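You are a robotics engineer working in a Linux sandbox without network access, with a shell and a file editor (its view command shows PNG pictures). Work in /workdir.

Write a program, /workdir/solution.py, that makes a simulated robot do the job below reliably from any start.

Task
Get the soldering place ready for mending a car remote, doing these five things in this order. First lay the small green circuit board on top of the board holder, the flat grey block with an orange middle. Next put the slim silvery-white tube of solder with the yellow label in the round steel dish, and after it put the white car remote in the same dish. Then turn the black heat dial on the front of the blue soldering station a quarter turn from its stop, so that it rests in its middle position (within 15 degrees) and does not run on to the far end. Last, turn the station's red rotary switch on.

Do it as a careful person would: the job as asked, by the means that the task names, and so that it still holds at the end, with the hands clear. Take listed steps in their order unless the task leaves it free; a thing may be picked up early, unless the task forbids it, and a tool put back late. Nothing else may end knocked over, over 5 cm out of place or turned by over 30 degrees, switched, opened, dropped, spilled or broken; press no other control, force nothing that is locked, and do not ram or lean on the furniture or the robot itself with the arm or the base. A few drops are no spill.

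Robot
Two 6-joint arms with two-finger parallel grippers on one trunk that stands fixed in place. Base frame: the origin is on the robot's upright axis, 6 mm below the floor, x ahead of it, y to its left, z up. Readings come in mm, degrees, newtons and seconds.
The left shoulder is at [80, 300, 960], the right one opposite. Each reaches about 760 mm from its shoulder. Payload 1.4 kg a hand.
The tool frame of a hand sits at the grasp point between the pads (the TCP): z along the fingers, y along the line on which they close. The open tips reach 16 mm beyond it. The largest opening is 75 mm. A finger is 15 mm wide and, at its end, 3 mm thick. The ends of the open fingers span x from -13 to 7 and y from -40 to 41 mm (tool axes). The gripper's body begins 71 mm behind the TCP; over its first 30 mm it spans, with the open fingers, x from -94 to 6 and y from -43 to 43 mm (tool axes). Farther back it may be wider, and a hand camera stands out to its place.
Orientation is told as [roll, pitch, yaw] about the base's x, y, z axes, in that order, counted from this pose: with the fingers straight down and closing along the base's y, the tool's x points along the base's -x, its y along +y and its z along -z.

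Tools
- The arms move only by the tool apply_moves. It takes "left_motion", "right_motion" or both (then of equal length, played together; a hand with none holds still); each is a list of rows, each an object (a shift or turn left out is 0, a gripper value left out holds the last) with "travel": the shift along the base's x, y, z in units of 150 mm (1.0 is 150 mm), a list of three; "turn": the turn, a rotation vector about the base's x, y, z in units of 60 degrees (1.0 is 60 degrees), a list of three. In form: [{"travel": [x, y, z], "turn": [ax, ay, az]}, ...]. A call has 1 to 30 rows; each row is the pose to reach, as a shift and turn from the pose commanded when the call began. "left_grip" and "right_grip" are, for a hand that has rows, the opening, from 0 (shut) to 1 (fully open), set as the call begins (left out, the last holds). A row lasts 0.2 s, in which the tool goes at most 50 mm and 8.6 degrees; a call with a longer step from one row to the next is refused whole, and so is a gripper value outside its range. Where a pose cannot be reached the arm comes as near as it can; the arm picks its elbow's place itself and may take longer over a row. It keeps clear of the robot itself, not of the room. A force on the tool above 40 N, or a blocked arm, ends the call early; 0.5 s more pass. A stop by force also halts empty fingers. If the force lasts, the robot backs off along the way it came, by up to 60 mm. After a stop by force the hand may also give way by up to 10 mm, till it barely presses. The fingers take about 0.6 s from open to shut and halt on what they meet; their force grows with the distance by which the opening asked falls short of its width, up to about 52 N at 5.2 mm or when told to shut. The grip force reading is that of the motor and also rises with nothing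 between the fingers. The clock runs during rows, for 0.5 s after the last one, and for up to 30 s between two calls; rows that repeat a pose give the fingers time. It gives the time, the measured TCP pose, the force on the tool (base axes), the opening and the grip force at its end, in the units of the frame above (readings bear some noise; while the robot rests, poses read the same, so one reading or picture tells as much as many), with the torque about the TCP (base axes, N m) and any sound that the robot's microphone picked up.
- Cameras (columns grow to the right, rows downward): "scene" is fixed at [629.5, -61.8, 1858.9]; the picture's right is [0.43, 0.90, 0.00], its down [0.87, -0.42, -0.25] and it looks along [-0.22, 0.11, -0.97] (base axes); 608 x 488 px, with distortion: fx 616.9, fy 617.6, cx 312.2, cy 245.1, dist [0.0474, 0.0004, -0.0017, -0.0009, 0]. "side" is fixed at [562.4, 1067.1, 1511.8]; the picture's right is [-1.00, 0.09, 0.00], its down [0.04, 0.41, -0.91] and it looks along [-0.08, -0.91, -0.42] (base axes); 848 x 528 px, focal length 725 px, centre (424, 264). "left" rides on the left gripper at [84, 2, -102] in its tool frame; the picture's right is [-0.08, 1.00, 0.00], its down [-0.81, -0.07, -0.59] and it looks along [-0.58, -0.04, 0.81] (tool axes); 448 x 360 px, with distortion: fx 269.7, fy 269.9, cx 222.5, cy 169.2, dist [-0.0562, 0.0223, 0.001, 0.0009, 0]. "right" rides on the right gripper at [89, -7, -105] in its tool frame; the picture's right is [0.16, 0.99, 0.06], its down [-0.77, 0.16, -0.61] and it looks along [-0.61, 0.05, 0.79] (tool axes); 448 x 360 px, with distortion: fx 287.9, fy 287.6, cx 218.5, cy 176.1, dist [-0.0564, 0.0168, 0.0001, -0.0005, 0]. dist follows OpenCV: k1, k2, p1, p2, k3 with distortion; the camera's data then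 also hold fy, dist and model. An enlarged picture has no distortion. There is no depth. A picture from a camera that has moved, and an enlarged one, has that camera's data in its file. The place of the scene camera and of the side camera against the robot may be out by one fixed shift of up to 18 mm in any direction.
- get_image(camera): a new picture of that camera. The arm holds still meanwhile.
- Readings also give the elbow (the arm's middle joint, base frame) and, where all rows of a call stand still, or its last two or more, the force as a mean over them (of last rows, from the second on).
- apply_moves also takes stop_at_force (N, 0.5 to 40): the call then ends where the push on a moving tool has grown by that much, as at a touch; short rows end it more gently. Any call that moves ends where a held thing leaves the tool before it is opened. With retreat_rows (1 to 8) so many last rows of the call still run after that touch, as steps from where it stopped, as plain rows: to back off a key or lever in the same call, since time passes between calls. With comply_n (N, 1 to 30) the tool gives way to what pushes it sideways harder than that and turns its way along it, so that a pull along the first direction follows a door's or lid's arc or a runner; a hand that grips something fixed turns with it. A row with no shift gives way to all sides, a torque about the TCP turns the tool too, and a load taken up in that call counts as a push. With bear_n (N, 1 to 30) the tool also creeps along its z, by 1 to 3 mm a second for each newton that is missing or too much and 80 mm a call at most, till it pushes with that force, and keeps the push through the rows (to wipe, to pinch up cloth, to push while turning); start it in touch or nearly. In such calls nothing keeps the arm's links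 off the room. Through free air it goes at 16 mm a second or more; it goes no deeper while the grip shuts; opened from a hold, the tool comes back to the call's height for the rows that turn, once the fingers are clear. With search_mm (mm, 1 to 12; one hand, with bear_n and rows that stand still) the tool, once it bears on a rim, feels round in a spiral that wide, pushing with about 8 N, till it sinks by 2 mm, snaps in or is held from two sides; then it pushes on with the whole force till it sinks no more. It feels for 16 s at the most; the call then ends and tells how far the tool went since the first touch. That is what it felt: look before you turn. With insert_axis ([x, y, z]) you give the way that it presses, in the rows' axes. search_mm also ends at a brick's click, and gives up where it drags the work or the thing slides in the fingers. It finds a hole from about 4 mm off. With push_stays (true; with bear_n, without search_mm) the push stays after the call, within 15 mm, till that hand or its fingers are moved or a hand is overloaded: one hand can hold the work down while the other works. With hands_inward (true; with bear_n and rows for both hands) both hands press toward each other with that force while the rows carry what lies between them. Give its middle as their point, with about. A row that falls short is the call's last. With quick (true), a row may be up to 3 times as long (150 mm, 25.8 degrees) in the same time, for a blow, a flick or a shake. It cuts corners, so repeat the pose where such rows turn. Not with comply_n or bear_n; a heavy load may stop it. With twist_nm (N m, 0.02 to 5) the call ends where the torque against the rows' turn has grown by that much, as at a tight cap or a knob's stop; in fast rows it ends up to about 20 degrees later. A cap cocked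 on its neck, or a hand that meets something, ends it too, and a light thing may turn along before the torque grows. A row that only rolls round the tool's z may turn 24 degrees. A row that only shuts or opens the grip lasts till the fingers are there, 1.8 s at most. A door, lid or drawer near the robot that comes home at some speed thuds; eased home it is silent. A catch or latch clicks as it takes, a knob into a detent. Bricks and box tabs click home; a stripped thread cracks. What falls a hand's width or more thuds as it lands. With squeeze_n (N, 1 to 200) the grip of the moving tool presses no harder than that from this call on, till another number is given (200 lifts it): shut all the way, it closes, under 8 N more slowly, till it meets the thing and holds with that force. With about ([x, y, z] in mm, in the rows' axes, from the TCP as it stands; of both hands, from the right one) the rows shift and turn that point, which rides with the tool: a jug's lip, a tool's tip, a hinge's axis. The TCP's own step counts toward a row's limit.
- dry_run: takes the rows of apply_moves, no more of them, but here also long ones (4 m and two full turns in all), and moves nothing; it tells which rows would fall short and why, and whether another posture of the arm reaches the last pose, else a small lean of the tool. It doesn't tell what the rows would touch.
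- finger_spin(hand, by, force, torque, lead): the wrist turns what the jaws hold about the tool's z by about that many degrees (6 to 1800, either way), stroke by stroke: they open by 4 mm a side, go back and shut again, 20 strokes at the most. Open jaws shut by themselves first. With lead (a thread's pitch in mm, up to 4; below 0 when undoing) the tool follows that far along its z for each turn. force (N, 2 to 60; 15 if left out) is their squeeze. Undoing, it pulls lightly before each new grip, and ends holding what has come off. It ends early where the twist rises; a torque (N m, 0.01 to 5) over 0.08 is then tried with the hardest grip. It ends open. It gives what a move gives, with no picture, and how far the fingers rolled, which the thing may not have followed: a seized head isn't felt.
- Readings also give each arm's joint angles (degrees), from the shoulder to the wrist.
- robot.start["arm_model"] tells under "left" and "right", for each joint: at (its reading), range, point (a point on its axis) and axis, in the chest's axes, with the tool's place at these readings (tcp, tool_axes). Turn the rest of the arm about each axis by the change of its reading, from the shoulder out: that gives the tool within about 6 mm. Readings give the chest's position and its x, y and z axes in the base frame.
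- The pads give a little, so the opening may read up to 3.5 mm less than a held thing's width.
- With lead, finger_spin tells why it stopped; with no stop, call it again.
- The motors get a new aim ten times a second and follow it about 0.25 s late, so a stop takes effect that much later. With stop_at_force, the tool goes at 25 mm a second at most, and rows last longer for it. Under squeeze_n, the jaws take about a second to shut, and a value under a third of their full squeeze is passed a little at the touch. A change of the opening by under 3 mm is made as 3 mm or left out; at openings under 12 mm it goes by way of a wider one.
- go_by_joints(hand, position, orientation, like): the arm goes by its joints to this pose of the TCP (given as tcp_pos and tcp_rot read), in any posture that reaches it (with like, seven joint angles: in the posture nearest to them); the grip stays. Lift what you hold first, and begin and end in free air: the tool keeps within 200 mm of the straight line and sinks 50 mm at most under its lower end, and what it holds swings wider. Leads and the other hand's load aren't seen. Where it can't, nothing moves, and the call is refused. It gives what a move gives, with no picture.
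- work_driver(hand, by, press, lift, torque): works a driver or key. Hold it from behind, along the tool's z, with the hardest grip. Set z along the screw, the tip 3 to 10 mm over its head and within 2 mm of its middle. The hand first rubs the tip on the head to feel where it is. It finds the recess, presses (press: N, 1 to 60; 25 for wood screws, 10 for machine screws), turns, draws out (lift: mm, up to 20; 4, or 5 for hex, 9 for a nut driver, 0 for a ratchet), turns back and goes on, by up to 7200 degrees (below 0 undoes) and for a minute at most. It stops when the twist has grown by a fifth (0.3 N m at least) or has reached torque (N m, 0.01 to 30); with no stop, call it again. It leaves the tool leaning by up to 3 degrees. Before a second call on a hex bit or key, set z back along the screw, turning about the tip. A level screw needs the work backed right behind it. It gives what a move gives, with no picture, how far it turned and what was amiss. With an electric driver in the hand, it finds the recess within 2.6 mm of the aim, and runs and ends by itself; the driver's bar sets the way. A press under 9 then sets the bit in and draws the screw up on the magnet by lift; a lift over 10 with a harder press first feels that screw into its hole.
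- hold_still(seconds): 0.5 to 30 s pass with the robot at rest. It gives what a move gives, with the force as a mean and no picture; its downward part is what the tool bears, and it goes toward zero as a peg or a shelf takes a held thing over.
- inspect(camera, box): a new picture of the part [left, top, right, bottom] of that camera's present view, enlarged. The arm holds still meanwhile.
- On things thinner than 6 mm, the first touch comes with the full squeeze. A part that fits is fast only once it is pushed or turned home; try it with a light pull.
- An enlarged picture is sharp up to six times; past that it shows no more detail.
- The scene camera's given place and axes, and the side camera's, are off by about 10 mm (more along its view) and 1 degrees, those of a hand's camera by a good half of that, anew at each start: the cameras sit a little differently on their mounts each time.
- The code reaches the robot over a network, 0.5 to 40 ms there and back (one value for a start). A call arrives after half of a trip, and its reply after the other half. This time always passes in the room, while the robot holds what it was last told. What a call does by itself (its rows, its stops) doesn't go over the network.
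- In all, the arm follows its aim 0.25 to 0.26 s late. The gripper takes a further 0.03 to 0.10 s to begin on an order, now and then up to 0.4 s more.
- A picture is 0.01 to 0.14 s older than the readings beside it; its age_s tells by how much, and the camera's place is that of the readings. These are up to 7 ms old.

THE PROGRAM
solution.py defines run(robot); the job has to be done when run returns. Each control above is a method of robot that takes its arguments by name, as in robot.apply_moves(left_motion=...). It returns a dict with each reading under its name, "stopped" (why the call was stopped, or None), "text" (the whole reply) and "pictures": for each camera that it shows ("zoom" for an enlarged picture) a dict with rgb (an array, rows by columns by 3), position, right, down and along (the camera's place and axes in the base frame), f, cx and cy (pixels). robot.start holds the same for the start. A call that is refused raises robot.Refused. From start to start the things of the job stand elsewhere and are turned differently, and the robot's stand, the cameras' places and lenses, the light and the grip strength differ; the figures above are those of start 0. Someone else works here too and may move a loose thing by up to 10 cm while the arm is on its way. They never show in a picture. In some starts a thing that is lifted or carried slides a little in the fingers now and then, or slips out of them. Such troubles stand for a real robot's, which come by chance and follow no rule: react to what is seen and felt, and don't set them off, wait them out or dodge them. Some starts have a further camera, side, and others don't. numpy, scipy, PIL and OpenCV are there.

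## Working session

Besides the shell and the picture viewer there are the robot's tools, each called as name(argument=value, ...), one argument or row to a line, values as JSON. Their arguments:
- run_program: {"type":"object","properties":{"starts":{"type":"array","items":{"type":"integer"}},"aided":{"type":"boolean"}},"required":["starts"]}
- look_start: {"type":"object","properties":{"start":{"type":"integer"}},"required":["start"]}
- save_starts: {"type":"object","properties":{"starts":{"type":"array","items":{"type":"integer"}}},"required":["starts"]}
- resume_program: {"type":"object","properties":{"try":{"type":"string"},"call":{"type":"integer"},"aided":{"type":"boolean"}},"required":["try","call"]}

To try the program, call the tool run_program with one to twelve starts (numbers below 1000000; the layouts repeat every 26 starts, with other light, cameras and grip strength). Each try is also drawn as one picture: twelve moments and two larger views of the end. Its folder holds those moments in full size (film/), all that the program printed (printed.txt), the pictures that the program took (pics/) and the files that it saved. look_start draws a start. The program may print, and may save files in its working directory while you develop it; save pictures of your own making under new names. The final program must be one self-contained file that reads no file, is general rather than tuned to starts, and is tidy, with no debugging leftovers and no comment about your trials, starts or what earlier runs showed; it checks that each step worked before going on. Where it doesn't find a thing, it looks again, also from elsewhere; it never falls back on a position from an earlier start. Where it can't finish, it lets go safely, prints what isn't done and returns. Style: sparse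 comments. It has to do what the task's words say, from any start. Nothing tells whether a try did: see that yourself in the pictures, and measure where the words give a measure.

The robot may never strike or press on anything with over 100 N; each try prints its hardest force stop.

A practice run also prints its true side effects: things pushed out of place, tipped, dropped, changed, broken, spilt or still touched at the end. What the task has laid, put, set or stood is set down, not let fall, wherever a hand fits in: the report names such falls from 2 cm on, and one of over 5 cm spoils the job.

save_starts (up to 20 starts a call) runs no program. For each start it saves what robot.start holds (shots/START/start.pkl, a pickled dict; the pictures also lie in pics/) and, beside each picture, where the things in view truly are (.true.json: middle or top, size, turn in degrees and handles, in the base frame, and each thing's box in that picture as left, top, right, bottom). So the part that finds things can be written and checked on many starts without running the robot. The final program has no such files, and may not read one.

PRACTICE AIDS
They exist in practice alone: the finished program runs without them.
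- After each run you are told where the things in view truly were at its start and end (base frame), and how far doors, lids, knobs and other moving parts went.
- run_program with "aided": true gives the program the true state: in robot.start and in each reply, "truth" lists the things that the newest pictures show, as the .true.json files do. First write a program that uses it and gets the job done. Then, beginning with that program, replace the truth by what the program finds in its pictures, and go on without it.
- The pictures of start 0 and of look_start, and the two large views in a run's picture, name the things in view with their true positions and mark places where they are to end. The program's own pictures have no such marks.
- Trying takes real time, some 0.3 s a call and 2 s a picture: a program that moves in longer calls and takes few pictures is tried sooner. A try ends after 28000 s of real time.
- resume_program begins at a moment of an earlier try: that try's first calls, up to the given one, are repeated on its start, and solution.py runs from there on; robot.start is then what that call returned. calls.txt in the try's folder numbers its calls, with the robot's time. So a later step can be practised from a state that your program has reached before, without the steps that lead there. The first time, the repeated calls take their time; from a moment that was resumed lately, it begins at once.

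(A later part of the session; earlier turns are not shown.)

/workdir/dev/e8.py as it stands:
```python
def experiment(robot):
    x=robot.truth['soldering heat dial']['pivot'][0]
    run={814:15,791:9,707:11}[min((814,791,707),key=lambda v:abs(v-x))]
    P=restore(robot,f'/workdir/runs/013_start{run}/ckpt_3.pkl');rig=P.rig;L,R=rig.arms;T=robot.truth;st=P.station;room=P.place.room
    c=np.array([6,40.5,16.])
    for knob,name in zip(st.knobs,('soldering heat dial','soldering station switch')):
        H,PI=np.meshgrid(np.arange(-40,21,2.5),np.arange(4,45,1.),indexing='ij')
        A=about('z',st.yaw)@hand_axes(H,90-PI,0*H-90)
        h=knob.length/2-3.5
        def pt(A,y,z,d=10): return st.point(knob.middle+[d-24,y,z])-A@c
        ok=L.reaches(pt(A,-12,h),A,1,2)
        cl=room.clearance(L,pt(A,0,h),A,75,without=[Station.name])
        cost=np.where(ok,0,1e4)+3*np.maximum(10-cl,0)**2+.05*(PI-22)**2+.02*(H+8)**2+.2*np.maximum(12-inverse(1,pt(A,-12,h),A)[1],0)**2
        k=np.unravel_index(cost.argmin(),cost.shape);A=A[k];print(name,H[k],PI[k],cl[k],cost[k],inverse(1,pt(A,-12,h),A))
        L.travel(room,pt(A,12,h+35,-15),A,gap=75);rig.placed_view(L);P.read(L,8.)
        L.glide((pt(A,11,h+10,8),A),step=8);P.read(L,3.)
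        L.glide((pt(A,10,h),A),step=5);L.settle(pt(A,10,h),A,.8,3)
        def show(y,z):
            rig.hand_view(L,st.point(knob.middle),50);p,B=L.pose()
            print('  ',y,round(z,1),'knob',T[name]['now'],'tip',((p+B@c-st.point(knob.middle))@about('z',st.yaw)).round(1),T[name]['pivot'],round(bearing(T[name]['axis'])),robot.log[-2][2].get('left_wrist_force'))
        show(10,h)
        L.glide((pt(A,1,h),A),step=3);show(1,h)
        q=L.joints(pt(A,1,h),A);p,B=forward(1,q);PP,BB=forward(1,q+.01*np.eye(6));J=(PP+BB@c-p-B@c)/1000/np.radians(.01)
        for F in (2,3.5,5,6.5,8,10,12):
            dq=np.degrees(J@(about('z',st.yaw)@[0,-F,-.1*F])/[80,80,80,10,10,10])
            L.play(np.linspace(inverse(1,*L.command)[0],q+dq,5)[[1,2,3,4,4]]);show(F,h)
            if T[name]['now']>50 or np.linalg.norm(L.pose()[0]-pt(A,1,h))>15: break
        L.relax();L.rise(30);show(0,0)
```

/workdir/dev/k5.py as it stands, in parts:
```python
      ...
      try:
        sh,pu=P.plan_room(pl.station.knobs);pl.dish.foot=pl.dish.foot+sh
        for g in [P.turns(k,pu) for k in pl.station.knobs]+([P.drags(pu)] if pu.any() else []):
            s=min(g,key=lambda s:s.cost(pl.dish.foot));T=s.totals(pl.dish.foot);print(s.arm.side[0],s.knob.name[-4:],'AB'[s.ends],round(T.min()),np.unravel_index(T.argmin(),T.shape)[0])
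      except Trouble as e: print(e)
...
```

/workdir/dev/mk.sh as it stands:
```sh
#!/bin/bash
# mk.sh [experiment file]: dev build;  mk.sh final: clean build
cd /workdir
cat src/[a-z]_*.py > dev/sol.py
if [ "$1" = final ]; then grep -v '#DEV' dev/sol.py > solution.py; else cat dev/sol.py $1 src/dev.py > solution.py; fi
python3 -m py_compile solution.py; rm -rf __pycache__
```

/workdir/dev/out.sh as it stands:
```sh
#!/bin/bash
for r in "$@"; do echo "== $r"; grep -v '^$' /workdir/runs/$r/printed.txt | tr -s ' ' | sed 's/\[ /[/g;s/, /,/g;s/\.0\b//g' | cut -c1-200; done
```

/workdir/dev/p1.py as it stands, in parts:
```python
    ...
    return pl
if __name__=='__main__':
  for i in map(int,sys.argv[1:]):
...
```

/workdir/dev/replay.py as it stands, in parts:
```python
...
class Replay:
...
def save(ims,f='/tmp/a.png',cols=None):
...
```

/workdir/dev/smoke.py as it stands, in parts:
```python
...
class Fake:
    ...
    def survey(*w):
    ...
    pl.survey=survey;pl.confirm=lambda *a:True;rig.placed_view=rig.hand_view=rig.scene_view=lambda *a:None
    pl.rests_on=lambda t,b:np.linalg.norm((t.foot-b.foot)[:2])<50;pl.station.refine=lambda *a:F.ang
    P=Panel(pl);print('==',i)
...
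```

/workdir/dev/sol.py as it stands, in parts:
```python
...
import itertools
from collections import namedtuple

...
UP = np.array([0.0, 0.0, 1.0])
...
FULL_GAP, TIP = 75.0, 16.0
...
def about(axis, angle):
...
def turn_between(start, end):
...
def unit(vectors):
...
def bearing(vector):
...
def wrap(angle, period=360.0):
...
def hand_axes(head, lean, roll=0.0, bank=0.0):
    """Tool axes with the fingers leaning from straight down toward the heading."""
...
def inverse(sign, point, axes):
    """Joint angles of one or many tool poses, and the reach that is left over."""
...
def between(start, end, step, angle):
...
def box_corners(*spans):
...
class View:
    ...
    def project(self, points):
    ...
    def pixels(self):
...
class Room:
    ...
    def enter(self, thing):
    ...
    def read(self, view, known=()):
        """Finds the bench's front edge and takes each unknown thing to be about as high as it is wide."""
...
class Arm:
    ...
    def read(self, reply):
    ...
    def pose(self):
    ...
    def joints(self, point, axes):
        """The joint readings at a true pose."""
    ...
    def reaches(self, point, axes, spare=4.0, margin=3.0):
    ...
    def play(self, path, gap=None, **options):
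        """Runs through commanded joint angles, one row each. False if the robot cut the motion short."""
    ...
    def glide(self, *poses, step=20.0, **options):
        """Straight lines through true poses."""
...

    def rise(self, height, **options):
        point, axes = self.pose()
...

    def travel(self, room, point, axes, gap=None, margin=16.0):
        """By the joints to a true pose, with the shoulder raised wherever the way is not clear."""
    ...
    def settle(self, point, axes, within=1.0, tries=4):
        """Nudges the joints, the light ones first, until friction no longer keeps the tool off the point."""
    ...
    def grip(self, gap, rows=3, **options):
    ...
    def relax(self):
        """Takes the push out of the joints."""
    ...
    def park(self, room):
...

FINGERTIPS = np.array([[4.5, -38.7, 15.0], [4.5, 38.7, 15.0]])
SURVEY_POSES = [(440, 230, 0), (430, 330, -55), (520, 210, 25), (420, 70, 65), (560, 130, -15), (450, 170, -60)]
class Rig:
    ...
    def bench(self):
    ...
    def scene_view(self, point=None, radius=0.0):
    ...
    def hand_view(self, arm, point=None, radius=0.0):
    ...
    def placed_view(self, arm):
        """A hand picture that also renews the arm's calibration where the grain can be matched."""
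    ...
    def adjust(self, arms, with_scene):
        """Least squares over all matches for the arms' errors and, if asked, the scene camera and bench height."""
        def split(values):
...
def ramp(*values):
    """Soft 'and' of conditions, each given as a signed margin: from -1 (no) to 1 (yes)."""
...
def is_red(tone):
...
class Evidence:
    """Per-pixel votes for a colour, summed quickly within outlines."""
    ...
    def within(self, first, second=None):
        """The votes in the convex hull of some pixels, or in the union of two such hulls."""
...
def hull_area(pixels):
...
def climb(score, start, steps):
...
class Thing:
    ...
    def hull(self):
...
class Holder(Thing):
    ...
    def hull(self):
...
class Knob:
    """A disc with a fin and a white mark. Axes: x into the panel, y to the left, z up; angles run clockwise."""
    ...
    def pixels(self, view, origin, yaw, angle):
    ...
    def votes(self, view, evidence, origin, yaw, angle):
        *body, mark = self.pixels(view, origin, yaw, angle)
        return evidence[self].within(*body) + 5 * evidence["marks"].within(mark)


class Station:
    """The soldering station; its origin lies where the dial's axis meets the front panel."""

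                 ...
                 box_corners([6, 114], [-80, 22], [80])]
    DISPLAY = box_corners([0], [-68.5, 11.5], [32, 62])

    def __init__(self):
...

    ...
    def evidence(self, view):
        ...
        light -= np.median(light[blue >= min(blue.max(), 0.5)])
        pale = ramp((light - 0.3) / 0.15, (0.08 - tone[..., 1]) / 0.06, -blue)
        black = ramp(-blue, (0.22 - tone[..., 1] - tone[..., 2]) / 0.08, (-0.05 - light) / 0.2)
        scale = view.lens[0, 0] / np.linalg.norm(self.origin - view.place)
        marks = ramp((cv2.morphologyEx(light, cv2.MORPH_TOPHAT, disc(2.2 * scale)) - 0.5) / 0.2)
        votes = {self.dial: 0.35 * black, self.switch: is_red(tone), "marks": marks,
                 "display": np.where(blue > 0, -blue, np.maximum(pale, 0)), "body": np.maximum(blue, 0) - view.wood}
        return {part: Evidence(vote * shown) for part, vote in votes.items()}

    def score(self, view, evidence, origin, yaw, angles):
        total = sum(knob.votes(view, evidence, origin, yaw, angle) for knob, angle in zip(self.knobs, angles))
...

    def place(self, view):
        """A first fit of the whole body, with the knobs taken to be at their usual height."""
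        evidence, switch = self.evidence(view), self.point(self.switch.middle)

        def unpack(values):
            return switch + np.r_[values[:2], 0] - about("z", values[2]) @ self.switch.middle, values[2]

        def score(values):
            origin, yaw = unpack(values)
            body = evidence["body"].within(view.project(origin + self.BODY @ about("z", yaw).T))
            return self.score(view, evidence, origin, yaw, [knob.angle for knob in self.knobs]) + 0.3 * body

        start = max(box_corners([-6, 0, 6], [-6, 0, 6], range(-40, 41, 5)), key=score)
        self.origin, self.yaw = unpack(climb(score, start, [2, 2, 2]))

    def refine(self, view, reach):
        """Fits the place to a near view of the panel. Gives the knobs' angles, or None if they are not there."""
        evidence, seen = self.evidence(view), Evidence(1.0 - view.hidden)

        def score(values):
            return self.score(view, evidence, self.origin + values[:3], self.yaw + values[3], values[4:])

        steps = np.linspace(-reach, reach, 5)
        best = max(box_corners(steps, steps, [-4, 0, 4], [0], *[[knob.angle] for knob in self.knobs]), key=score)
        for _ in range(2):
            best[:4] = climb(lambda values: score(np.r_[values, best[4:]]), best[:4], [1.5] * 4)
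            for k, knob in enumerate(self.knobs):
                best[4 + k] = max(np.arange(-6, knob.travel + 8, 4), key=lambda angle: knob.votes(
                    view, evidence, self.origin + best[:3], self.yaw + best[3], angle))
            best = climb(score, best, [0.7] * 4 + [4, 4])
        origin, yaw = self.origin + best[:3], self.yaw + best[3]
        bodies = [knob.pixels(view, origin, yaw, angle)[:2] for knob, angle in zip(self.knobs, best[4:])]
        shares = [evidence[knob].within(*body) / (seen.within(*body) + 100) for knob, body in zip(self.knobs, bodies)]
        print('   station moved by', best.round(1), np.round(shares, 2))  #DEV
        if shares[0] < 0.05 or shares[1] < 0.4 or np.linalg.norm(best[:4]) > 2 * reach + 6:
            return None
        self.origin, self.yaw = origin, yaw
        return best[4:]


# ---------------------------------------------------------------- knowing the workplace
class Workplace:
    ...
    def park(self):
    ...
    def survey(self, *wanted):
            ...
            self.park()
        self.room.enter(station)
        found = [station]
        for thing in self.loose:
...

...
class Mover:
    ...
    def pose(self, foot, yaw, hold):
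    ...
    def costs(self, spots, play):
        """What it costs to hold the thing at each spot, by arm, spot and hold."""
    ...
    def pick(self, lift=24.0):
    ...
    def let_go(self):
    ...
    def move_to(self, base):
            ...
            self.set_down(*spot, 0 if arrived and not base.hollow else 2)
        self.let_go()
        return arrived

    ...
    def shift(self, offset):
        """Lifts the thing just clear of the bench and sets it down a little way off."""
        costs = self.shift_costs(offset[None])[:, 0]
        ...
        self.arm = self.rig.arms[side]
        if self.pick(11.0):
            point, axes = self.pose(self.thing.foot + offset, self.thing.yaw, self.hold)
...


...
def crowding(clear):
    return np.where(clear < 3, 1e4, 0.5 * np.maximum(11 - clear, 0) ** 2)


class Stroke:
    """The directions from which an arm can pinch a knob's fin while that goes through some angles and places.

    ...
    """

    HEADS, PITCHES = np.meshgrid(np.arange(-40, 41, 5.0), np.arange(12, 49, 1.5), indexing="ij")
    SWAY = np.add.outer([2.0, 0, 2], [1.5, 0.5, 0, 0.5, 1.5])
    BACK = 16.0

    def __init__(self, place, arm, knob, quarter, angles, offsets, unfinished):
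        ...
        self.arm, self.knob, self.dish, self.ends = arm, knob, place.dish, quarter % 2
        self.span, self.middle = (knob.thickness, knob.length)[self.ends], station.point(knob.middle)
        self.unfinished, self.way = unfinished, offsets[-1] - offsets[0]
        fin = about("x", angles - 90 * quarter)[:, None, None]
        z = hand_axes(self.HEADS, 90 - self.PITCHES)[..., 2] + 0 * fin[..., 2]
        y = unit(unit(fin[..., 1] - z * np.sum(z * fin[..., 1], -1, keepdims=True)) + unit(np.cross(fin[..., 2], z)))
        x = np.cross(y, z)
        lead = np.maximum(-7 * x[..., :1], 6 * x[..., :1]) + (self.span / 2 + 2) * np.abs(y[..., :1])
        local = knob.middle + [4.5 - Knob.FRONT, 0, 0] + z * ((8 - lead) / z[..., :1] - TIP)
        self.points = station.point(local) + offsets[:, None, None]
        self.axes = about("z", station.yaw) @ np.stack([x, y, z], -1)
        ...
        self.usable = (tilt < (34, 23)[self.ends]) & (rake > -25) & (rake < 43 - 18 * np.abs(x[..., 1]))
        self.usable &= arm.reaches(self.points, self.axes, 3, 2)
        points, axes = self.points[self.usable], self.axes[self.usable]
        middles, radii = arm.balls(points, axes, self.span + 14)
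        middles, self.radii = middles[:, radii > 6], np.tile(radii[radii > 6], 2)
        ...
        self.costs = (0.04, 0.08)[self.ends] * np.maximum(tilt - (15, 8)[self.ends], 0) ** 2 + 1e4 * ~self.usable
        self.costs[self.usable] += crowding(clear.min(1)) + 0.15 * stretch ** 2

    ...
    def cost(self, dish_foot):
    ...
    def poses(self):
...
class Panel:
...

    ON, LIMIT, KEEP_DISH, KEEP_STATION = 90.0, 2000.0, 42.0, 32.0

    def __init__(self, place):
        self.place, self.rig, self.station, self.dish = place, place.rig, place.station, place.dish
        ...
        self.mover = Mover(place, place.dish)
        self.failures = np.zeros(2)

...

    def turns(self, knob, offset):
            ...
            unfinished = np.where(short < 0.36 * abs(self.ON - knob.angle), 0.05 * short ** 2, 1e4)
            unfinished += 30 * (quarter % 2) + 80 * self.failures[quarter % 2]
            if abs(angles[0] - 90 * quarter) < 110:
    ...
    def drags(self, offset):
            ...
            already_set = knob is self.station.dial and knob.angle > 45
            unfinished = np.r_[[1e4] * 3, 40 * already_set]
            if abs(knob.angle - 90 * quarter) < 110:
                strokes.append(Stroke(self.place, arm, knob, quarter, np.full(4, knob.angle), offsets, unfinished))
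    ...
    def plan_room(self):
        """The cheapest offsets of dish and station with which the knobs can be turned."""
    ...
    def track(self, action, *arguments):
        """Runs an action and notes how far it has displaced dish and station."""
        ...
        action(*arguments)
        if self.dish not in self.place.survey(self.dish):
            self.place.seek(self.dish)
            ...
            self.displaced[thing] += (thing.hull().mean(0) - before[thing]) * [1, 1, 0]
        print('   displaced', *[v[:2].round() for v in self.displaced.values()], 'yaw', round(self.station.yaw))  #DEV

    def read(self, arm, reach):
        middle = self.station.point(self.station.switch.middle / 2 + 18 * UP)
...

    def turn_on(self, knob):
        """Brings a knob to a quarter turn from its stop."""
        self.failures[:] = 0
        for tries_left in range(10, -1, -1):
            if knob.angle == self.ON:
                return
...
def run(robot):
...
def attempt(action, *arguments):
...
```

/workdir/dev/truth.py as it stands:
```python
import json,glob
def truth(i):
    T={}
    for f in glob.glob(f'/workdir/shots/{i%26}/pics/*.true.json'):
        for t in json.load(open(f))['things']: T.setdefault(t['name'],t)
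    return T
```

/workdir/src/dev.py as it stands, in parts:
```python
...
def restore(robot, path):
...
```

View /tmp/a.png

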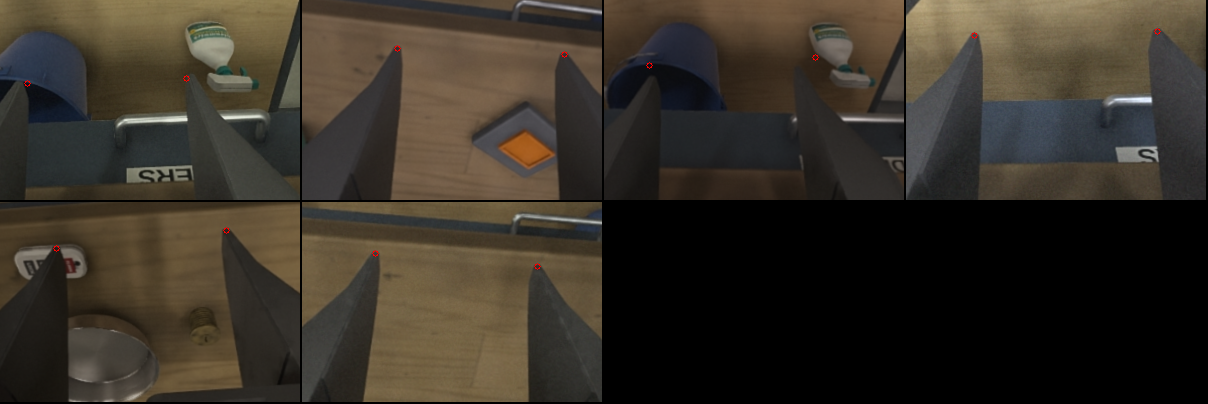

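```bash
cd /workdir && cp -r src /tmp/src_013 && python3 - <<'EOF'
import re
def sub(f,a,b):
    s=open(f).read();assert s.count(a)==1,(f,a,s.count(a));open(f,'w').write(s.replace(a,b))
def cut(f,a,b,new):
    s=open(f).read();i=s.index(a);j=s.index(b,i) if b else len(s);open(f,'w').write(s[:i]+new+s[j:])
open('dev/ed.py','w').write('''def sub(f,a,b):
    s=open(f).read();assert s.count(a)==1,(f,a,s.count(a));open(f,'w').write(s.replace(a,b))
def cut(f,a,b,new):
    s=open(f).read();i=s.index(a);j=s.index(b,i) if b else len(s);open(f,'w').write(s[:i]+new+s[j:])
A,B,C,D,E,F,G,H=['/workdir/src/'+n+'.py' for n in 'a_core b_room c_arm d_rig e_vision f_place g_knobs h_run'.split()]
''')
exec(open('dev/ed.py').read())
sub(D,"[[4.5, -38.7, 15.0], [4.5, 38.7, 15.0]]","[[4.5, -39.4, 15.0], [4.5, 39.4, 15.0]]")
sub(C,"    def rise(self",'''    def haul(self, way, step=12.0, within=3.0):
        """Drags a load along a way. The joints are soft, so each step keeps the push that the last one needed."""
        point, axes = self.pose()
        goals = between((point, axes), (point + way, axes), step, 1.0)
        for goal in goals + goals[-1:] * 4:
            start = inverse(self.sign, *self.command)[0]
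            ahead = goal[0] - self.pose()[0]
            if np.linalg.norm(point + way - self.pose()[0]) < within or np.linalg.norm(self.command[0] - self.reading[0]) > 65:
                break
            change = (self.joints(*goal) - self.joints(*self.pose())) / max(np.linalg.norm(ahead) / (1.4 * step), 1)
            if not self.play(start + np.outer([0.25, 0.5, 0.75, 1], change)):
                return False
            print('      haul', (self.pose()[0] - point).round(), (self.command[0] - self.reading[0]).round(), self.gap)  #DEV
        return True

    def rise(self''')
cut(E,"    def place(self, view):",None,'''    def place(self, view):
        """Fits the heading by the whole body and then the place by the knobs, in a view from above."""
        evidence, switch = self.evidence(view), self.point(self.switch.middle)

        def unpack(values):
            return switch + np.r_[values[:2], 0] - about("z", values[2]) @ self.switch.middle, values[2]

        def knobs(values):
            return sum(knob.votes(view, evidence, *unpack(values), knob.angle) for knob in self.knobs)

        def whole(values):
            origin, yaw = unpack(values)
            return knobs(values) + 0.3 * evidence["body"].within(view.project(origin + self.BODY @ about("z", yaw).T))

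        best = climb(whole, max(box_corners([-6, 0, 6], [-6, 0, 6], range(-40, 41, 5)), key=whole), [2, 2, 2])
        best[:2] = climb(lambda values: knobs(np.r_[values, best[2]]), best[:2], [1, 1])
        self.origin, self.yaw = unpack(best)

    def sight(self, view, knob, reach):
        """Fits a knob in a near view. Gives how far off it seems along the panel and its angle, or None."""
        evidence = self.evidence(view)

        def unpack(values):
            return self.point([0, *values[:2]]), self.yaw, values[2]

        def score(values):
            return knob.votes(view, evidence, *unpack(values))

        steps, fits = np.arange(-reach, reach + 1, 2.0), []
        for angle in np.arange(0, knob.travel + 1, 45):
            fits.append(climb(score, max(box_corners(steps, steps, [angle]), key=score), [1, 1, 10]))
        best = max(fits, key=score)
        disc, fin, mark = knob.pixels(view, *unpack(best))
        shown = Evidence(1.0 - view.hidden)
        shares = evidence[knob].within(disc, fin) / (shown.within(disc, fin) + 50), evidence["marks"].within(mark) / hull_area(mark)
        print('   sight', knob.name, best.round(1), np.round(shares, 2))  #DEV
        if shares[0] < 0.3 or shares[1] < 0 or np.abs(best[:2]).max() > reach + 3:
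            return None
        return unpack(best)[0] - self.origin, best[2]
''')
cut(E,"    def score(self, view, evidence, origin, yaw, angles):","    def place(","")
sub(E,'''        votes = {self.dial: 0.35 * black, self.switch: is_red(tone), "marks": marks,
                 "display": np.where(blue > 0, -blue, np.maximum(pale, 0)), "body": np.maximum(blue, 0) - view.wood}''','''        votes = {self.dial: black, self.switch: is_red(tone), "marks": marks, "body": np.maximum(blue, 0) - view.wood}''')
sub(E,"        pale = ramp((light - 0.3) / 0.15, (0.08 - tone[..., 1]) / 0.06, -blue)\n","")
sub(E,"    DISPLAY = box_corners([0], [-68.5, 11.5], [32, 62])\n","")
sub(E,"return evidence[self].within(*body) + 5 * evidence","return evidence[self].within(*body) + 8 * evidence")
sub(E,"return sum(knob.votes(view, evidence, *unpack(values), knob.angle) for knob in self.knobs)",'''return sum(weight * evidence[knob].within(*knob.pixels(view, *unpack(values), knob.angle)[:2])
                       for knob, weight in zip(self.knobs, (0.2, 1)))''')
EOF
cd dev && cat > k11.py <<'EOF'
# collect old near views of the station for testing sight()
from replay import *
import sol,sys
out=[]
for run_ in sys.argv[2:]:
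    r=Replay(run_);r.truth={};sol.checkpoint=lambda *a:None
    rf=Station.refine
    def refine(self,view,reach):
        T={t['name']:t for t in r.log[r.i][2].get('truth') or []}
        out.append((run_,r.i,view,self.origin.copy(),self.yaw,[T.get(n,{}).get('now') for n in('soldering heat dial','soldering station switch')]));return rf(self,view,reach)
    Station.refine=refine
    try:
        with contextlib.redirect_stdout(io.StringIO()): run(r)
    except Exception as e: print('end',repr(e),r.i)
    Station.refine=rf
pickle.dump(out[:9],open(sys.argv[1],'wb'))
EOF
(python3 k11.py /tmp/s11.pkl 013_start11 & python3 k11.py /tmp/s15.pkl 013_start15; wait; python3 k11.py /tmp/s9.pkl 013_start9); ./mk.sh
cat > k12.py <<'EOF'
from replay import *
ims=[];st=Station()
def tile(v,st,kn,res,txt):
    o=st.origin+(res[0] if res else 0);m=v.project(o+about('z',st.yaw)@(kn.middle+[-12,0,0]));s=3*np.linalg.norm(o-v.place)/v.lens[0,0]
    M=np.array([[s,0,80-s*m[0]],[0,s,80-s*m[1]]]);im=np.clip(cv2.warpAffine(v.rgb,M,(160,160))*2.,0,255).astype(np.uint8)
    if res:
        for p in kn.pixels(v,o,st.yaw,res[1]): cv2.polylines(im,[cv2.convexHull(np.round(p*s+M[:,2]).astype(np.int32))],True,(0,255,0))
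    cv2.putText(im,txt,(2,10),0,.35,(255,255,0));return im
if __name__=='__main__':
  for f in(11,15,9):
    for run_,i,v,o,yaw,ang in pickle.load(open(f'/tmp/s{f}.pkl','rb'))[:6 if f==11 else 4]:
        st.origin,st.yaw=o,yaw
        for kn,a in zip(st.knobs,ang):
            print(f,i,a,end='');ims.append(tile(v,st,kn,st.sight(v,kn,10),f'{f}:{i}'))
  save(ims,cols=8)
EOF
time python3 k12.py | tr -s ' '
```

```text
11 129 0.0 sight heat dial [ 0.9 -0.2 0.4] [0.68 0.91]
11 129 0.0 sight red switch [-0.3 0. -0.5] [0.92 0.97]
11 131 0.0 sight heat dial [ 4.7 -2.9 1.6] [0.73 0.8 ]
11 131 0.0 sight red switch [ 6.5 -3. -0.7] [0.82 0.83]
11 141 89.9 sight heat dial [ 0.8 0.1 87.8] [0.59 0.82]
11 141 0.0 sight red switch [ 2.1 0.5 -0.2] [0.88 0.94]
11 153 89.9 sight heat dial [ 1.4 0.2 89.3] [0.57 0.93]
11 153 0.0 sight red switch [1.1 0.8 0.8] [0.93 0.98]
11 155 89.9 sight heat dial [ 1.9 -2.6 89.4] [0.59 0.72]
11 155 0.0 sight red switch [ 3.7 -2.3 -1.3] [0.86 0.85]
11 165 89.9 sight heat dial [ 3.1 -0.4 85. ] [0.61 0.82]
11 165 89.8 sight red switch [ 3.5 -0.7 90.8] [0.93 0.41]
15 164 0.0 sight heat dial [ 1. 2.3 -1.2] [0.67 1.17]
15 164 0.0 sight red switch [-0. 1.8 -3.1] [ 0.88 -0.05]
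15 166 0.0 sight heat dial [-3.3 -1.2 -1.6] [0.77 1.17]
15 166 0.0 sight red switch [-2.9 -0.5 -8.7] [ 0.85 -0.52]
15 175 0.0 sight heat dial [ 22.9 12.2 -19. ] [0.41 0.28]
15 175 0.0 sight red switch [ 27.6 10. 157.6] [ 0.52 -0.9 ]
15 187 0.0 sight heat dial [ 1.2 1.9 -1.3] [0.67 1.14]
15 187 0.0 sight red switch [ 0.4 1.4 -3.5] [ 0.88 -0.13]
9 148 0.0 sight heat dial [ 1. 0.1 -17.4] [0.6 0. ]
9 148 0.0 sight red switch [0.7 1. 0.5] [0.92 0.99]
9 150 0.0 sight heat dial [-2.9 -1.1 1.7] [0.65 0.89]
9 150 0.0 sight red switch [-1.9 -1.3 -1.8] [0.88 0.96]
9 158 0.0 sight heat dial [3.2 2. 1.1] [0.64 0.91]
9 158 0.2 sight red switch [3.3 2.1 0.6] [0.92 0.99]
9 167 0.0 sight heat dial [ 0.1 -0.5 -16.2] [0.62 0. ]
9 167 0.2 sight red switch [-0.2 0.6 0.4] [0.92 1. ]
real	0m8.316s
user	0m8.253s
sys	0m0.201s
```

View /tmp/a.png

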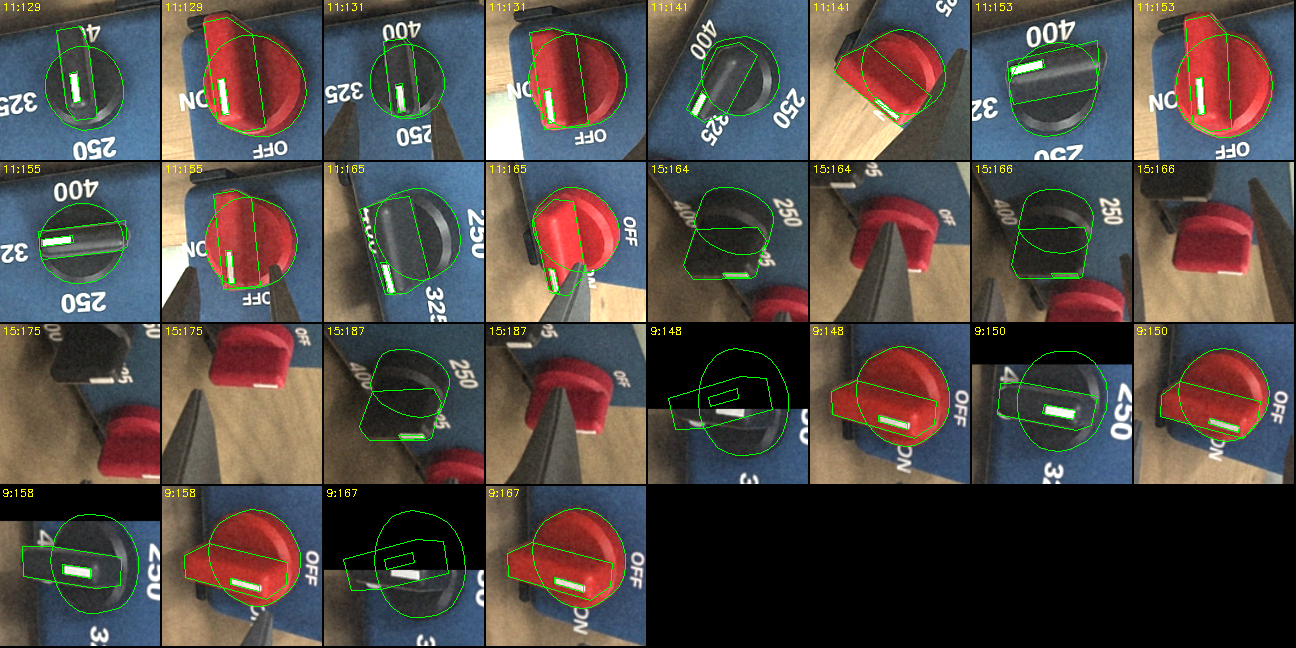

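```bash
cd /workdir && python3 - <<'EOF'
exec(open('dev/ed.py').read())
cut(E,"    def sight(",None,'''    def sight(self, view, knob, reach):
        """Fits a knob in a near view. Gives how far off it seems, mostly along the panel, and its angle; or None."""
        evidence, shown = self.evidence(view), Evidence(1.0 - view.hidden)
        ray = (self.point(knob.middle) - view.place) @ about("z", self.yaw)
        across = np.linalg.svd([ray * [4, 1, 1]])[2][1:]

        def unpack(values):
            return self.point(values[:2] @ across), self.yaw, values[2]

        def score(values):
            return knob.votes(view, evidence, *unpack(values))

        steps = np.arange(-reach, reach + 1, 2.0)
        starts = [max(box_corners(steps, steps, [angle]), key=score) for angle in np.arange(0, knob.travel + 1, 45)]
        best = max((climb(score, start, [1, 1, 10]) for start in starts), key=score)
        *body, mark = knob.pixels(view, *unpack(best))
        shares = evidence[knob].within(*body) / (shown.within(*body) + 50), evidence["marks"].within(mark) / (hull_area(mark) + 1)
        print('   sight', knob.name, ((unpack(best)[0] - self.origin)).round(1), best[2].round(), np.round(shares, 2))  #DEV
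        if shares[0] < 0.3 or shares[1] < 0.1 or np.abs(best[:2]).max() > reach + 3:
            return None
        return unpack(best)[0] - self.origin, best[2]

''')
sub(F,"""        self.room.enter(station)
        found""","""        elif station in wanted:
            station.place(self.rig.scene_view(station.hull().mean(0), 105))
        self.room.enter(station)
        found""")
sub(G,'''        lead = np.maximum(-7 * x[..., :1], 6 * x[..., :1]) + (self.span / 2 + 2) * np.abs(y[..., :1])
        local = knob.middle + [4.5 - Knob.FRONT, 0, 0] + z * ((8 - lead) / z[..., :1] - TIP)
''','''        lead = (self.span / 2 + 2) * np.abs(y[..., :1]) + 6.5 * np.abs(x[..., :1])
        middle, deepest = ((4.5, 12.0), (9.0, 20.0))[self.ends]
        local = knob.middle + [middle - Knob.FRONT, 0, 0] + z * ((deepest - middle - lead) / z[..., :1] - TIP) + x
''')
sub(G,'''        self.costs[self.usable] += crowding(clear''','''        self.costs += 0.05 * self.ends * np.maximum(np.abs(rake) - 10, 0) ** 2
        self.costs[self.usable] += crowding(clear''')
sub(G,'''            unfinished = np.r_[[1e4] * 3, 40 * already_set]
''','''            askew = np.cross(offset, unit(self.station.point(knob.middle - [50, -29, 0] + [-20, 0, 0]) - self.station.origin))[2]
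            unfinished = np.r_[[1e4] * 3, 20 * already_set + 0.02 * askew ** 2 + 80 * self.failures[knob, arm, quarter, True]]
''')
sub(G,"80 * self.failures[quarter % 2]","80 * self.failures[knob, arm, quarter, False]")
sub(G,"self.failures = np.zeros(2)","self.failures = Counter()")
sub(G,"        self.failures[:] = 0\n","")
sub(G,'''        self.unfinished, self.way = unfinished, offsets[-1] - offsets[0]
''','''        self.unfinished, self.way = unfinished, offsets[-1] - offsets[0]
        self.kind = knob, arm, quarter, bool(self.way.any())
''')
sub(A,"import namedtuple","import Counter, namedtuple")
sub(G,"self.place.survey(self.dish)","self.place.survey(self.dish, self.station)")
sub(G,"'yaw', round(self.station.yaw))  #DEV","self.station.origin.round(), round(self.station.yaw), [(t['now'], t['pivot'], round(bearing(t['axis']))) for n, t in self.rig.robot.truth.items() if n.endswith(('heat dial', 'station switch'))])  #DEV")
cut(G,"    def read(self, arm, reach):","    def turn_on(",'''    def aim(self, arm, knob, reach):
        """Reads a knob's angle, and corrects the arm's calibration by where its camera sees the knob."""
        view = self.rig.hand_view(arm, self.station.point(knob.middle - [Knob.FRONT / 2, 0, 0]), 45)
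        found = self.station.sight(view, knob, reach)
        if found is not None:
            arm.shift, angle = arm.shift - found[0], found[1]
            knob.angle = 90.0 * round(angle / 90) if abs(wrap(angle, 90)) < 11 else angle
        return found is not None

    def pinch(self, stroke, point, axes):
        """Brings the fingers onto the fin from above and shuts them; False if they do not hold it."""
        arm, knob, angle, inward = stroke.arm, stroke.knob, stroke.knob.angle, axes[:, 2]
        self.rig.placed_view(arm)
        if not self.aim(arm, knob, 12) or abs(knob.angle - angle) > 15:
            return False
        before = point - Stroke.BACK * inward
        if not (arm.glide((before + 20 * UP, axes), (before, axes), step=8) and self.aim(arm, knob, 8)):
            return False
        arm.settle(before, axes, 1.5, 2)
        for _ in range(3):
            if not arm.glide((point, axes), step=5):
                return False
            self.aim(arm, knob, 4)
            arm.settle(point, axes, 1.2, 2)
            arm.relax()
            arm.grip(0, 7, squeeze_n=self.SQUEEZE[stroke.ends])
            print('   pinched', arm.gap, (arm.pose()[0] - point).round(1))  #DEV
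            if arm.adrift or arm.gap < stroke.span + 6.5 or stroke.ends:
                return not arm.adrift and arm.gap > stroke.span - 5
            arm.grip(stroke.opening)
            point = point - 3 * inward
        return False

    def work(self, strokes):
        """Runs the best of some strokes and reads the knob's angle after it."""
        stroke = min(strokes, key=lambda stroke: stroke.cost(self.dish.foot), default=None)
        if stroke is None or stroke.cost(self.dish.foot) > self.LIMIT:
            return
        arm, knob, ((point, axes), *poses) = stroke.arm, stroke.knob, stroke.poses()
        self.failures[stroke.kind] += 1
        if not arm.travel(self.place.room, point - 30 * axes[:, 2] + 40 * UP, axes, gap=stroke.opening):
            return
        if self.pinch(stroke, point, axes):
            start = arm.pose()[0]
            if not stroke.way.any():
                arm.glide(*poses, step=6)
            elif arm.haul(stroke.way):
                self.station.origin = self.station.origin + (arm.pose()[0] - start) * [1, 1, 0]
                self.failures[stroke.kind] -= np.linalg.norm(arm.pose()[0] - start) > 10
            print('   worked', arm.gap, (arm.pose()[0] - poses[-1][0]).round(1), turn_between(poses[-1][1], arm.pose()[1]).round(1))  #DEV
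        arm.relax()
        arm.grip(stroke.opening + 4)
        point, axes = arm.pose()
        arm.glide((point - Stroke.BACK * axes[:, 2], axes), (point - 30 * axes[:, 2] + 30 * UP, axes), step=8)
        arm.grip(FULL_GAP)
        self.aim(arm, knob, 12)

''')
sub(G,"    ON, LIMIT, KEEP_DISH, KEEP_STATION = 90.0, 2000.0, 42.0, 32.0\n","    ON, LIMIT, KEEP_DISH, KEEP_STATION = 90.0, 2000.0, 42.0, 32.0\n    SQUEEZE = 32.0, 48.0\n")
sub(G,"""        self.span, self.middle = (knob.thickness, knob.length)[self.ends], station.point(knob.middle)
""","""        self.span = (knob.thickness, knob.length)[self.ends]
        self.opening = self.span + (12, 17)[self.ends]
""")
sub(G,"self.span + 14)","self.opening)")
sub(G,"    BACK = 16.0","    BACK = 19.0")
sub(G,'''        for tries_left in range(10, -1, -1):
            if knob''','''        self.track(self.place.park)
        for tries_left in range(10, -1, -1):
            if knob''')
cut(F,"        if self.pick(11.0):","        self.let_go()\n",'''        if self.pick(5.0) and self.arm.haul(offset, 25.0):
            self.arm.relax()
            self.thing.foot = self.thing.foot + offset
''')
sub(F,'"""Lifts the thing just clear of the bench and sets it down a little way off."""','"""Slides the thing a little way over the bench."""')
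EOF
cat > dev/e9.py <<'EOF'
def experiment(robot):
    x=robot.truth['soldering heat dial']['pivot'][0]
    run={814:15,791:9,707:11}[min((814,791,707),key=lambda v:abs(v-x))]
    P=restore(robot,f'/workdir/runs/013_start{run}/ckpt_3.pkl');P.failures=Counter();P.rig.adjust(P.rig.arms,False)
    attempt(P.turn_on,P.station.dial) and attempt(P.turn_on,P.station.switch);attempt(P.tidy);P.place.park()
EOF
dev/mk.sh dev/e9.py; cd dev; python3 - <<'EOF'
s=open('smoke.py').read()
s=s.replace("pl.station.refine=lambda *a:F.ang","pl.station.sight=lambda v,k,r:(np.zeros(3),F.ang[pl.station.knobs.index(k)])")
open('smoke.py','w').write(s)
EOF
time python3 smoke.py 15 | tr -s ' ' | grep -v haul | tail -22 | cut -c1-160
```

```text
== 15
plan circuit board right cost 4.0 z [ 0.31 0. -0.95] None
 shut 26.0 [ 0. -0. -3.5]
 carry cost 2.0
 set down [-0. -0. -0.] 26.0
 relay 83.0 direct 84.0
plan solder tube left cost 84.0 z [ 0.67 0.3 -0.68] None
 shut 16.0 [ 0. -0. -1.]
 carry cost 40.0
 set down [ 0. 0. -2.] 16.0
plan car remote left cost 14.0 z [ 0.5 0. -0.87] None
 shut 34.0 [ 0. -0. -0.5]
 carry cost 10.0
 set down [-0. -0. -2.] 34.0
 displaced [0. 0.] [0. 0.] [816. 53. 936.] -5 []
room 2000.0 False FalseTraceback (most recent call last):
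  File "/workdir/dev/smoke.py", line 33, in <module>
    for k in pl.station.knobs: P.turn_on(k)
                               ~~~~~~~~~^^^
  File "/workdir/dev/sol.py", line 1720, in turn_on
    shift, pull = self.plan_room()
                  ~~~~~~~~~~~~~~^^
  File "/workdir/dev/sol.py", line 1642, in plan_room
    raise Trouble("no hand can get at the station's knobs")
sol.Trouble: no hand can get at the station's knobs

real	0m4.272s
user	0m4.295s
sys	0m0.175s
```

```bash
cd /workdir/dev && cat > k13.py <<'EOF'
from p1 import *
for i in(15,7,19):
    d=truth(i)['soldering heat dial'];o=np.array(d['pivot'])+[1.5,0,0];yaw=bearing(d['axis']);F=about('z',yaw)
    for roll in(-90,90):
        out=[]
        for pitch in(9,12,15):
          row=[]
          for head in(-35,-25,-15,-5,5):
            A=F@hand_axes(head,90-pitch,roll);D=np.arange(-10,40,.5)
            p=o+F@[-15,0,0]+np.outer((D-9)/(F[:,0]@A[:,2])-16,A[:,2]);q,sp=inverse(1,p,A+0*p[...,None]);row.append(int(D[sp>.7].max(initial=-99)))
          out.append(row)
        print(i,roll,out)
EOF
python3 k13.py; python3 -c "
import pickle;s=pickle.load(open('/workdir/shots/15/start.pkl','rb'));print([(j['range']) for j in s['arm_model']['left']['joints']] if 'joints' in s['arm_model']['left'] else s['arm_model']['left'])"; ls ../shots | wc -l
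```

```text
15 -90 [[-99, 0, 14, 21, 22], [-99, -3, 11, 18, 18], [-99, -7, 7, 14, 14]]
15 90 [[19, 21, 16, 3, -99], [16, 18, 13, 0, -99], [12, 14, 9, -4, -99]]
7 -90 [[-99, 3, 17, 25, 26], [-99, 0, 14, 22, 23], [-99, -3, 11, 18, 19]]
7 90 [[22, 24, 20, 8, -99], [19, 22, 17, 5, -99], [16, 18, 14, 1, -99]]
19 -90 [[4, 19, 30, 34, 31], [1, 16, 27, 31, 27], [-2, 13, 23, 27, 23]]
19 90 [[29, 28, 20, 3, -99], [27, 26, 17, 0, -99], [23, 22, 13, -4, -99]]
{'at': [0.11, 26.69, 0.0, 93.39, 59.99, 89.96, -0.35], 'range': [[-148.0, 173.0], [-88.0, 118.0], [0.0, 0.0], [2.0, 175.0], [-88.0, 88.0], [2.0, 178.0], [-118.0, 118.0]], 'point': [[60.0, 300.0, -40.9], [80.0, 299.9, 0.0], [80.0, 299.9, 0.0], [198.6, 299.7, 235.9], [440.6, 299.3, 165.0], [480.1, 299.2, 91.0], [440.5, 299.3, 55.7]], 'axis': [[0.0, 0.0, -1.0], [0.0018, 1.0, 0.0], [0.0, 0.0, 0.0], [0.0018, 1.0, 0.0], [0.0018, 1.0, 0.0], [1.0, -0.0018, -0.0012], [0.0012, 0.0007, 1.0]], 'slides': [False, False, False, False, False, False, False], 'tcp': [396.4, 299.5, -75.2], 'tool_axes': [[-1.0, 0.0079, 0.0012], [0.0079, 1.0, -0.0007], [-0.0012, -0.0007, -1.0]]}
36
```

save_starts(
  starts=[41,67,93,33,59,45],
)

```text
shots/41: start.pkl, pics/000_scene.true.json, pics/000_right.true.json, pics/000_left.true.json, pics/000_side.true.json
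shots/67: start.pkl, pics/000_scene.true.json, pics/000_right.true.json, pics/000_left.true.json, pics/000_side.true.json
shots/93: start.pkl, pics/000_scene.true.json, pics/000_right.true.json, pics/000_left.true.json, pics/000_side.true.json
shots/33: start.pkl, pics/000_scene.true.json, pics/000_right.true.json, pics/000_left.true.json, pics/000_side.true.json
shots/59: start.pkl, pics/000_scene.true.json, pics/000_right.true.json, pics/000_left.true.json, pics/000_side.true.json
shots/45: start.pkl, pics/000_scene.true.json, pics/000_right.true.json, pics/000_left.true.json, pics/000_side.true.json
```

```bash
cd /workdir/dev && python3 -c "
import json,glob
for i in (15,41,67,93,7,33,59,19,45):
    T={}
    for f in glob.glob(f'/workdir/shots/{i}/pics/*.true.json'):
        for t in json.load(open(f))['things']: T.setdefault(t['name'],t)
    print(i,T['soldering heat dial']['pivot'],T['soldering station switch']['pivot'],T['soldering heat dial']['now'],T['steel parts dish']['centre'],T['car remote']['centre'],T['car remote'].get('size'))
"
```

```text
15 [814.0, 53.0, 936.0] [809.0, -5.0, 936.0] 0.0 [543.0, 167.0, 927.0] [477.0, 42.0, 913.0] [65.0, 34.0, 14.0]
41 [814.0, 53.0, 936.0] [809.0, -5.0, 936.0] 0.0 [543.0, 167.0, 927.0] [477.0, 42.0, 913.0] [65.0, 34.0, 14.0]
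67 [814.0, 53.0, 936.0] [809.0, -5.0, 936.0] 0.0 [543.0, 167.0, 927.0] [477.0, 42.0, 913.0] [65.0, 34.0, 14.0]
93 [814.0, 53.0, 936.0] [809.0, -5.0, 936.0] 0.0 [543.0, 167.0, 927.0] [477.0, 42.0, 913.0] [65.0, 34.0, 14.0]
7 [807.0, 43.0, 925.0] [801.0, -15.0, 925.0] 0.0 [577.0, 147.0, 918.0] [477.0, -11.0, 901.0] [65.0, 34.0, 14.0]
33 [807.0, 43.0, 925.0] [801.0, -15.0, 925.0] 0.0 [577.0, 147.0, 918.0] [477.0, -11.0, 901.0] [65.0, 34.0, 14.0]
59 [807.0, 43.0, 925.0] [801.0, -15.0, 925.0] 0.0 [577.0, 147.0, 918.0] [477.0, -11.0, 901.0] [65.0, 34.0, 14.0]
19 [811.0, 83.0, 938.0] [814.0, 25.0, 938.0] 0.0 [568.0, 152.0, 931.0] [498.0, -41.0, 915.0] [65.0, 34.0, 14.0]
45 [811.0, 83.0, 938.0] [814.0, 25.0, 938.0] 0.0 [568.0, 152.0, 931.0] [498.0, -41.0, 915.0] [65.0, 34.0, 14.0]
```

```bash
cd /workdir && python3 - <<'EOF'
exec(open('dev/ed.py').read())
sub(G,"arm.reaches(self.points, self.axes, 3, 2)","arm.reaches(self.points, self.axes, 1, 2)")
sub(G,"(9.0, 20.0)","(9.0, 18.5)")
sub(G,"np.arange(12, 49, 1.5)","np.arange(10.5, 49, 1.5)")
sub(G,"np.where(clear < 3, 1e4, 0.5 * np.maximum(11 - clear, 0) ** 2)","np.where(clear < 0, 1e4, 0.5 * np.maximum(11 - clear, 0) ** 2 + 30 * np.maximum(3 - clear, 0))")
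s=open('dev/k5.py').read().replace("P.plan_room(pl.station.knobs)","P.plan_room()").replace("'AB'[s.ends],","s.kind[2],").replace(",np.unravel_index(T.argmin(),T.shape)[0])",")");open('dev/k5.py','w').write(s)
EOF
dev/mk.sh dev/e9.py; cd dev; (python3 k5.py $(seq 0 12) > /tmp/k5a & python3 k5.py $(seq 13 25) > /tmp/k5b; wait; cat /tmp/k5a /tmp/k5b | tr -s ' ' | sed 's/\. / /g;s/ -\?0\.\]/]/g')
```

```text
0 room 233.0 [-19 33] [-39 10] | l dial 0 19 | l itch 0 30 | l dial -1 40 | 6 s
1 room 148.0 [19 33] [-20 -3] | l dial 0 20 | l itch 0 9 | l itch 0 1 | 5 s
2 room 256.0 [ 0 20] [-69 -12] | r dial 0 16 | r itch 0 9 | r itch -1 59 | 6 s
3 room 70.0 [33 19] [0 0] | l dial 0 8 | l itch 0 12 | 1 s
4 room 265.0 [ 0 38] [-49 -9] | r dial 0 30 | r itch 0 8 | l itch -1 64 | 7 s
5 room 41.0 [0 0] [0 0] | l dial 0 9 | r itch 0 32 | 1 s
6 room 241.0 [-10 17] [-19 5] | l dial 0 59 | r itch 0 30 | l dial -1 40 | 8 s
7 room 518.0 [33 19] [-98 -17] | l dial 0 141 | r itch 0 10 | l dial -1 152 | 5 s
8 room 236.0 [0 0] [-89 -16] | l dial 0 13 | l itch 0 8 | l itch -1 61 | 7 s
9 room 332.0 [-19 33] [-89 -16] | r dial 0 31 | r itch 0 8 | r itch -1 88 | 5 s
10 room 312.0 [-19 33] [-69 -12] | l dial 0 47 | l itch 0 20 | l itch -1 66 | 5 s
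11 room 196.0 [-130 0] [0 0] | l dial 0 7 | l itch 0 12 | 7 s
12 room 327.0 [ 65 113] [-39 -7] | r dial 0 10 | r itch 0 7 | r itch 0 28 | 11 s
13 room 137.0 [19 33] [-20 -3] | l dial 0 8 | l itch 0 9 | l itch 0 1 | 4 s
14 room 331.0 [ 65 113] [-39 10] | l dial 0 13 | r itch 0 8 | l dial -1 40 | 12 s
15 room 457.0 [ 0 38] [-98 -17] | l dial 0 46 | r itch 0 33 | l dial -1 162 | 4 s
16 room 308.0 [-19 33] [-79 -14] | l dial 0 13 | l itch 0 39 | l dial 1 65 | 6 s
17 room 167.0 [19 33] [-20 -3] | l dial 0 14 | l itch 0 15 | l dial 0 20 | 5 s
18 room 272.0 [ 0 38] [-59 -10] | l dial 0 31 | l itch 0 12 | l dial -1 62 | 6 s
19 room 434.0 [-65 113] [-97 26] | l dial 0 9 | l itch 0 30 | l dial 1 53 | 4 s
20 room 113.0 [-17 10] [0 0] | l dial 0 14 | l itch 0 56 | 3 s
21 room 275.0 [-19 33] [-58 16] | l dial 0 12 | l itch 0 50 | l dial -1 43 | 4 s
22 room 18.0 [0 0] [0 0] | l dial 0 10 | l itch 0 8 | 1 s
23 room 234.0 [40 69] [0 0] | l dial 0 20 | l itch 0 57 | 5 s
24 room 199.0 [-19 33] [-39 -7] | r dial 0 11 | r itch 0 9 | l dial 0 36 | 9 s
25 room 66.0 [-19 33] [0 0] | l dial 0 6 | l itch 0 9 | 1 s
```

resume_program(
  try="013_start15",
  call=146,
  aided=true,
)

```text
start 15: the program ran to its end; ended at 783 s after 342 calls; force stops 0; side effects: none; picture: runs/017_start15/film.png
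truly, at the start (base frame, mm): remote circuit board middle [482.0, -56.0, 908.0], turned 29.0 degrees; board holder middle [491.0, -267.0, 917.0], turned -127.0 degrees; solder dispenser middle [621.0, -41.0, 914.0], turned -47.0 degrees; steel parts dish middle [543.0, 167.0, 927.0], turned 87.0 degrees; car remote middle [477.0, 42.0, 913.0], turned -20.0 degrees; soldering heat dial middle [804.0, 54.0, 936.0], turned to 0.0 degrees (shut 0.0, open 180.0); soldering station switch middle [799.0, -4.0, 936.0], turned to 0.0 degrees (shut 0.0, open 90.0); grimy lock cylinder middle [542.0, 396.0, 922.0], turned 7.0 degrees; grimy lock cylinder middle [676.0, 310.0, 922.0], turned 79.0 degrees; service bench drivers drawer middle [656.0, 392.0, 795.0], slid to 0.0 (shut 0.0, open 320.0); service bench pliers drawer middle [594.0, -351.0, 795.0], slid to 0.0 (shut 0.0, open 320.0); soldering iron lead middle [689.0, 46.0, 913.0]; iron rest middle [732.0, -209.0, 935.0], turned -95.0 degrees; soldering iron middle [731.0, -224.0, 955.0], turned -95.0 degrees
truly, at the end (base frame, mm): remote circuit board middle [490.0, -268.0, 928.0], turned 52.0 degrees; board holder middle [491.0, -267.0, 917.0], turned -127.0 degrees; solder dispenser middle [537.0, 165.0, 928.0], turned -41.0 degrees; steel parts dish middle [540.0, 176.0, 927.0], turned 94.0 degrees; car remote middle [510.0, 151.0, 927.0], turned -50.0 degrees; soldering heat dial middle [792.0, 55.0, 936.0], turned to 1.7 degrees (shut 0.0, open 180.0); soldering station switch middle [793.0, -3.0, 936.0], turned to 0.5 degrees (shut 0.0, open 90.0); grimy lock cylinder middle [542.0, 396.0, 922.0], turned 7.0 degrees
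truly, parts that move: soldering heat dial turns from 0 (shut) to 180 (open) degrees: 0 at the start, 0 to 2.8 on the way, 1.7 at the end; soldering station switch turns from 0 (shut) to 90 (open) degrees: 0 at the start, 0 to 1.9 on the way, 0.5 at the end; service bench drivers drawer slides from 0 (shut) to 320 (open) mm: 0 at the start, 0 to 0 on the way, 0 at the end; service bench pliers drawer slides from 0 (shut) to 320 (open) mm: 0 at the start, 0 to 0 on the way, 0 at the end; shell one drawer slides from 0 (shut) to 110 (open) mm: 0 at the start, 0 to 0 on the way, 0 at the end; shell four drawer slides from 0 (shut) to 110 (open) mm: 0 at the start, 0 to 0 on the way, 0 at the end; shell two drawer slides from 0 (shut) to 110 (open) mm: 0 at the start, 0 to 0 on the way, 0 at the end; drill press guard turns from 0 (shut) to 110 (open) degrees: 0 at the start, 0 to 0 on the way, 0 at the end
```

```bash
cd /workdir && dev/out.sh 016_start15 | head -90
```

```text
== 016_start15grep: /workdir/runs/016_start15/printed.txt: No such file or directory
```

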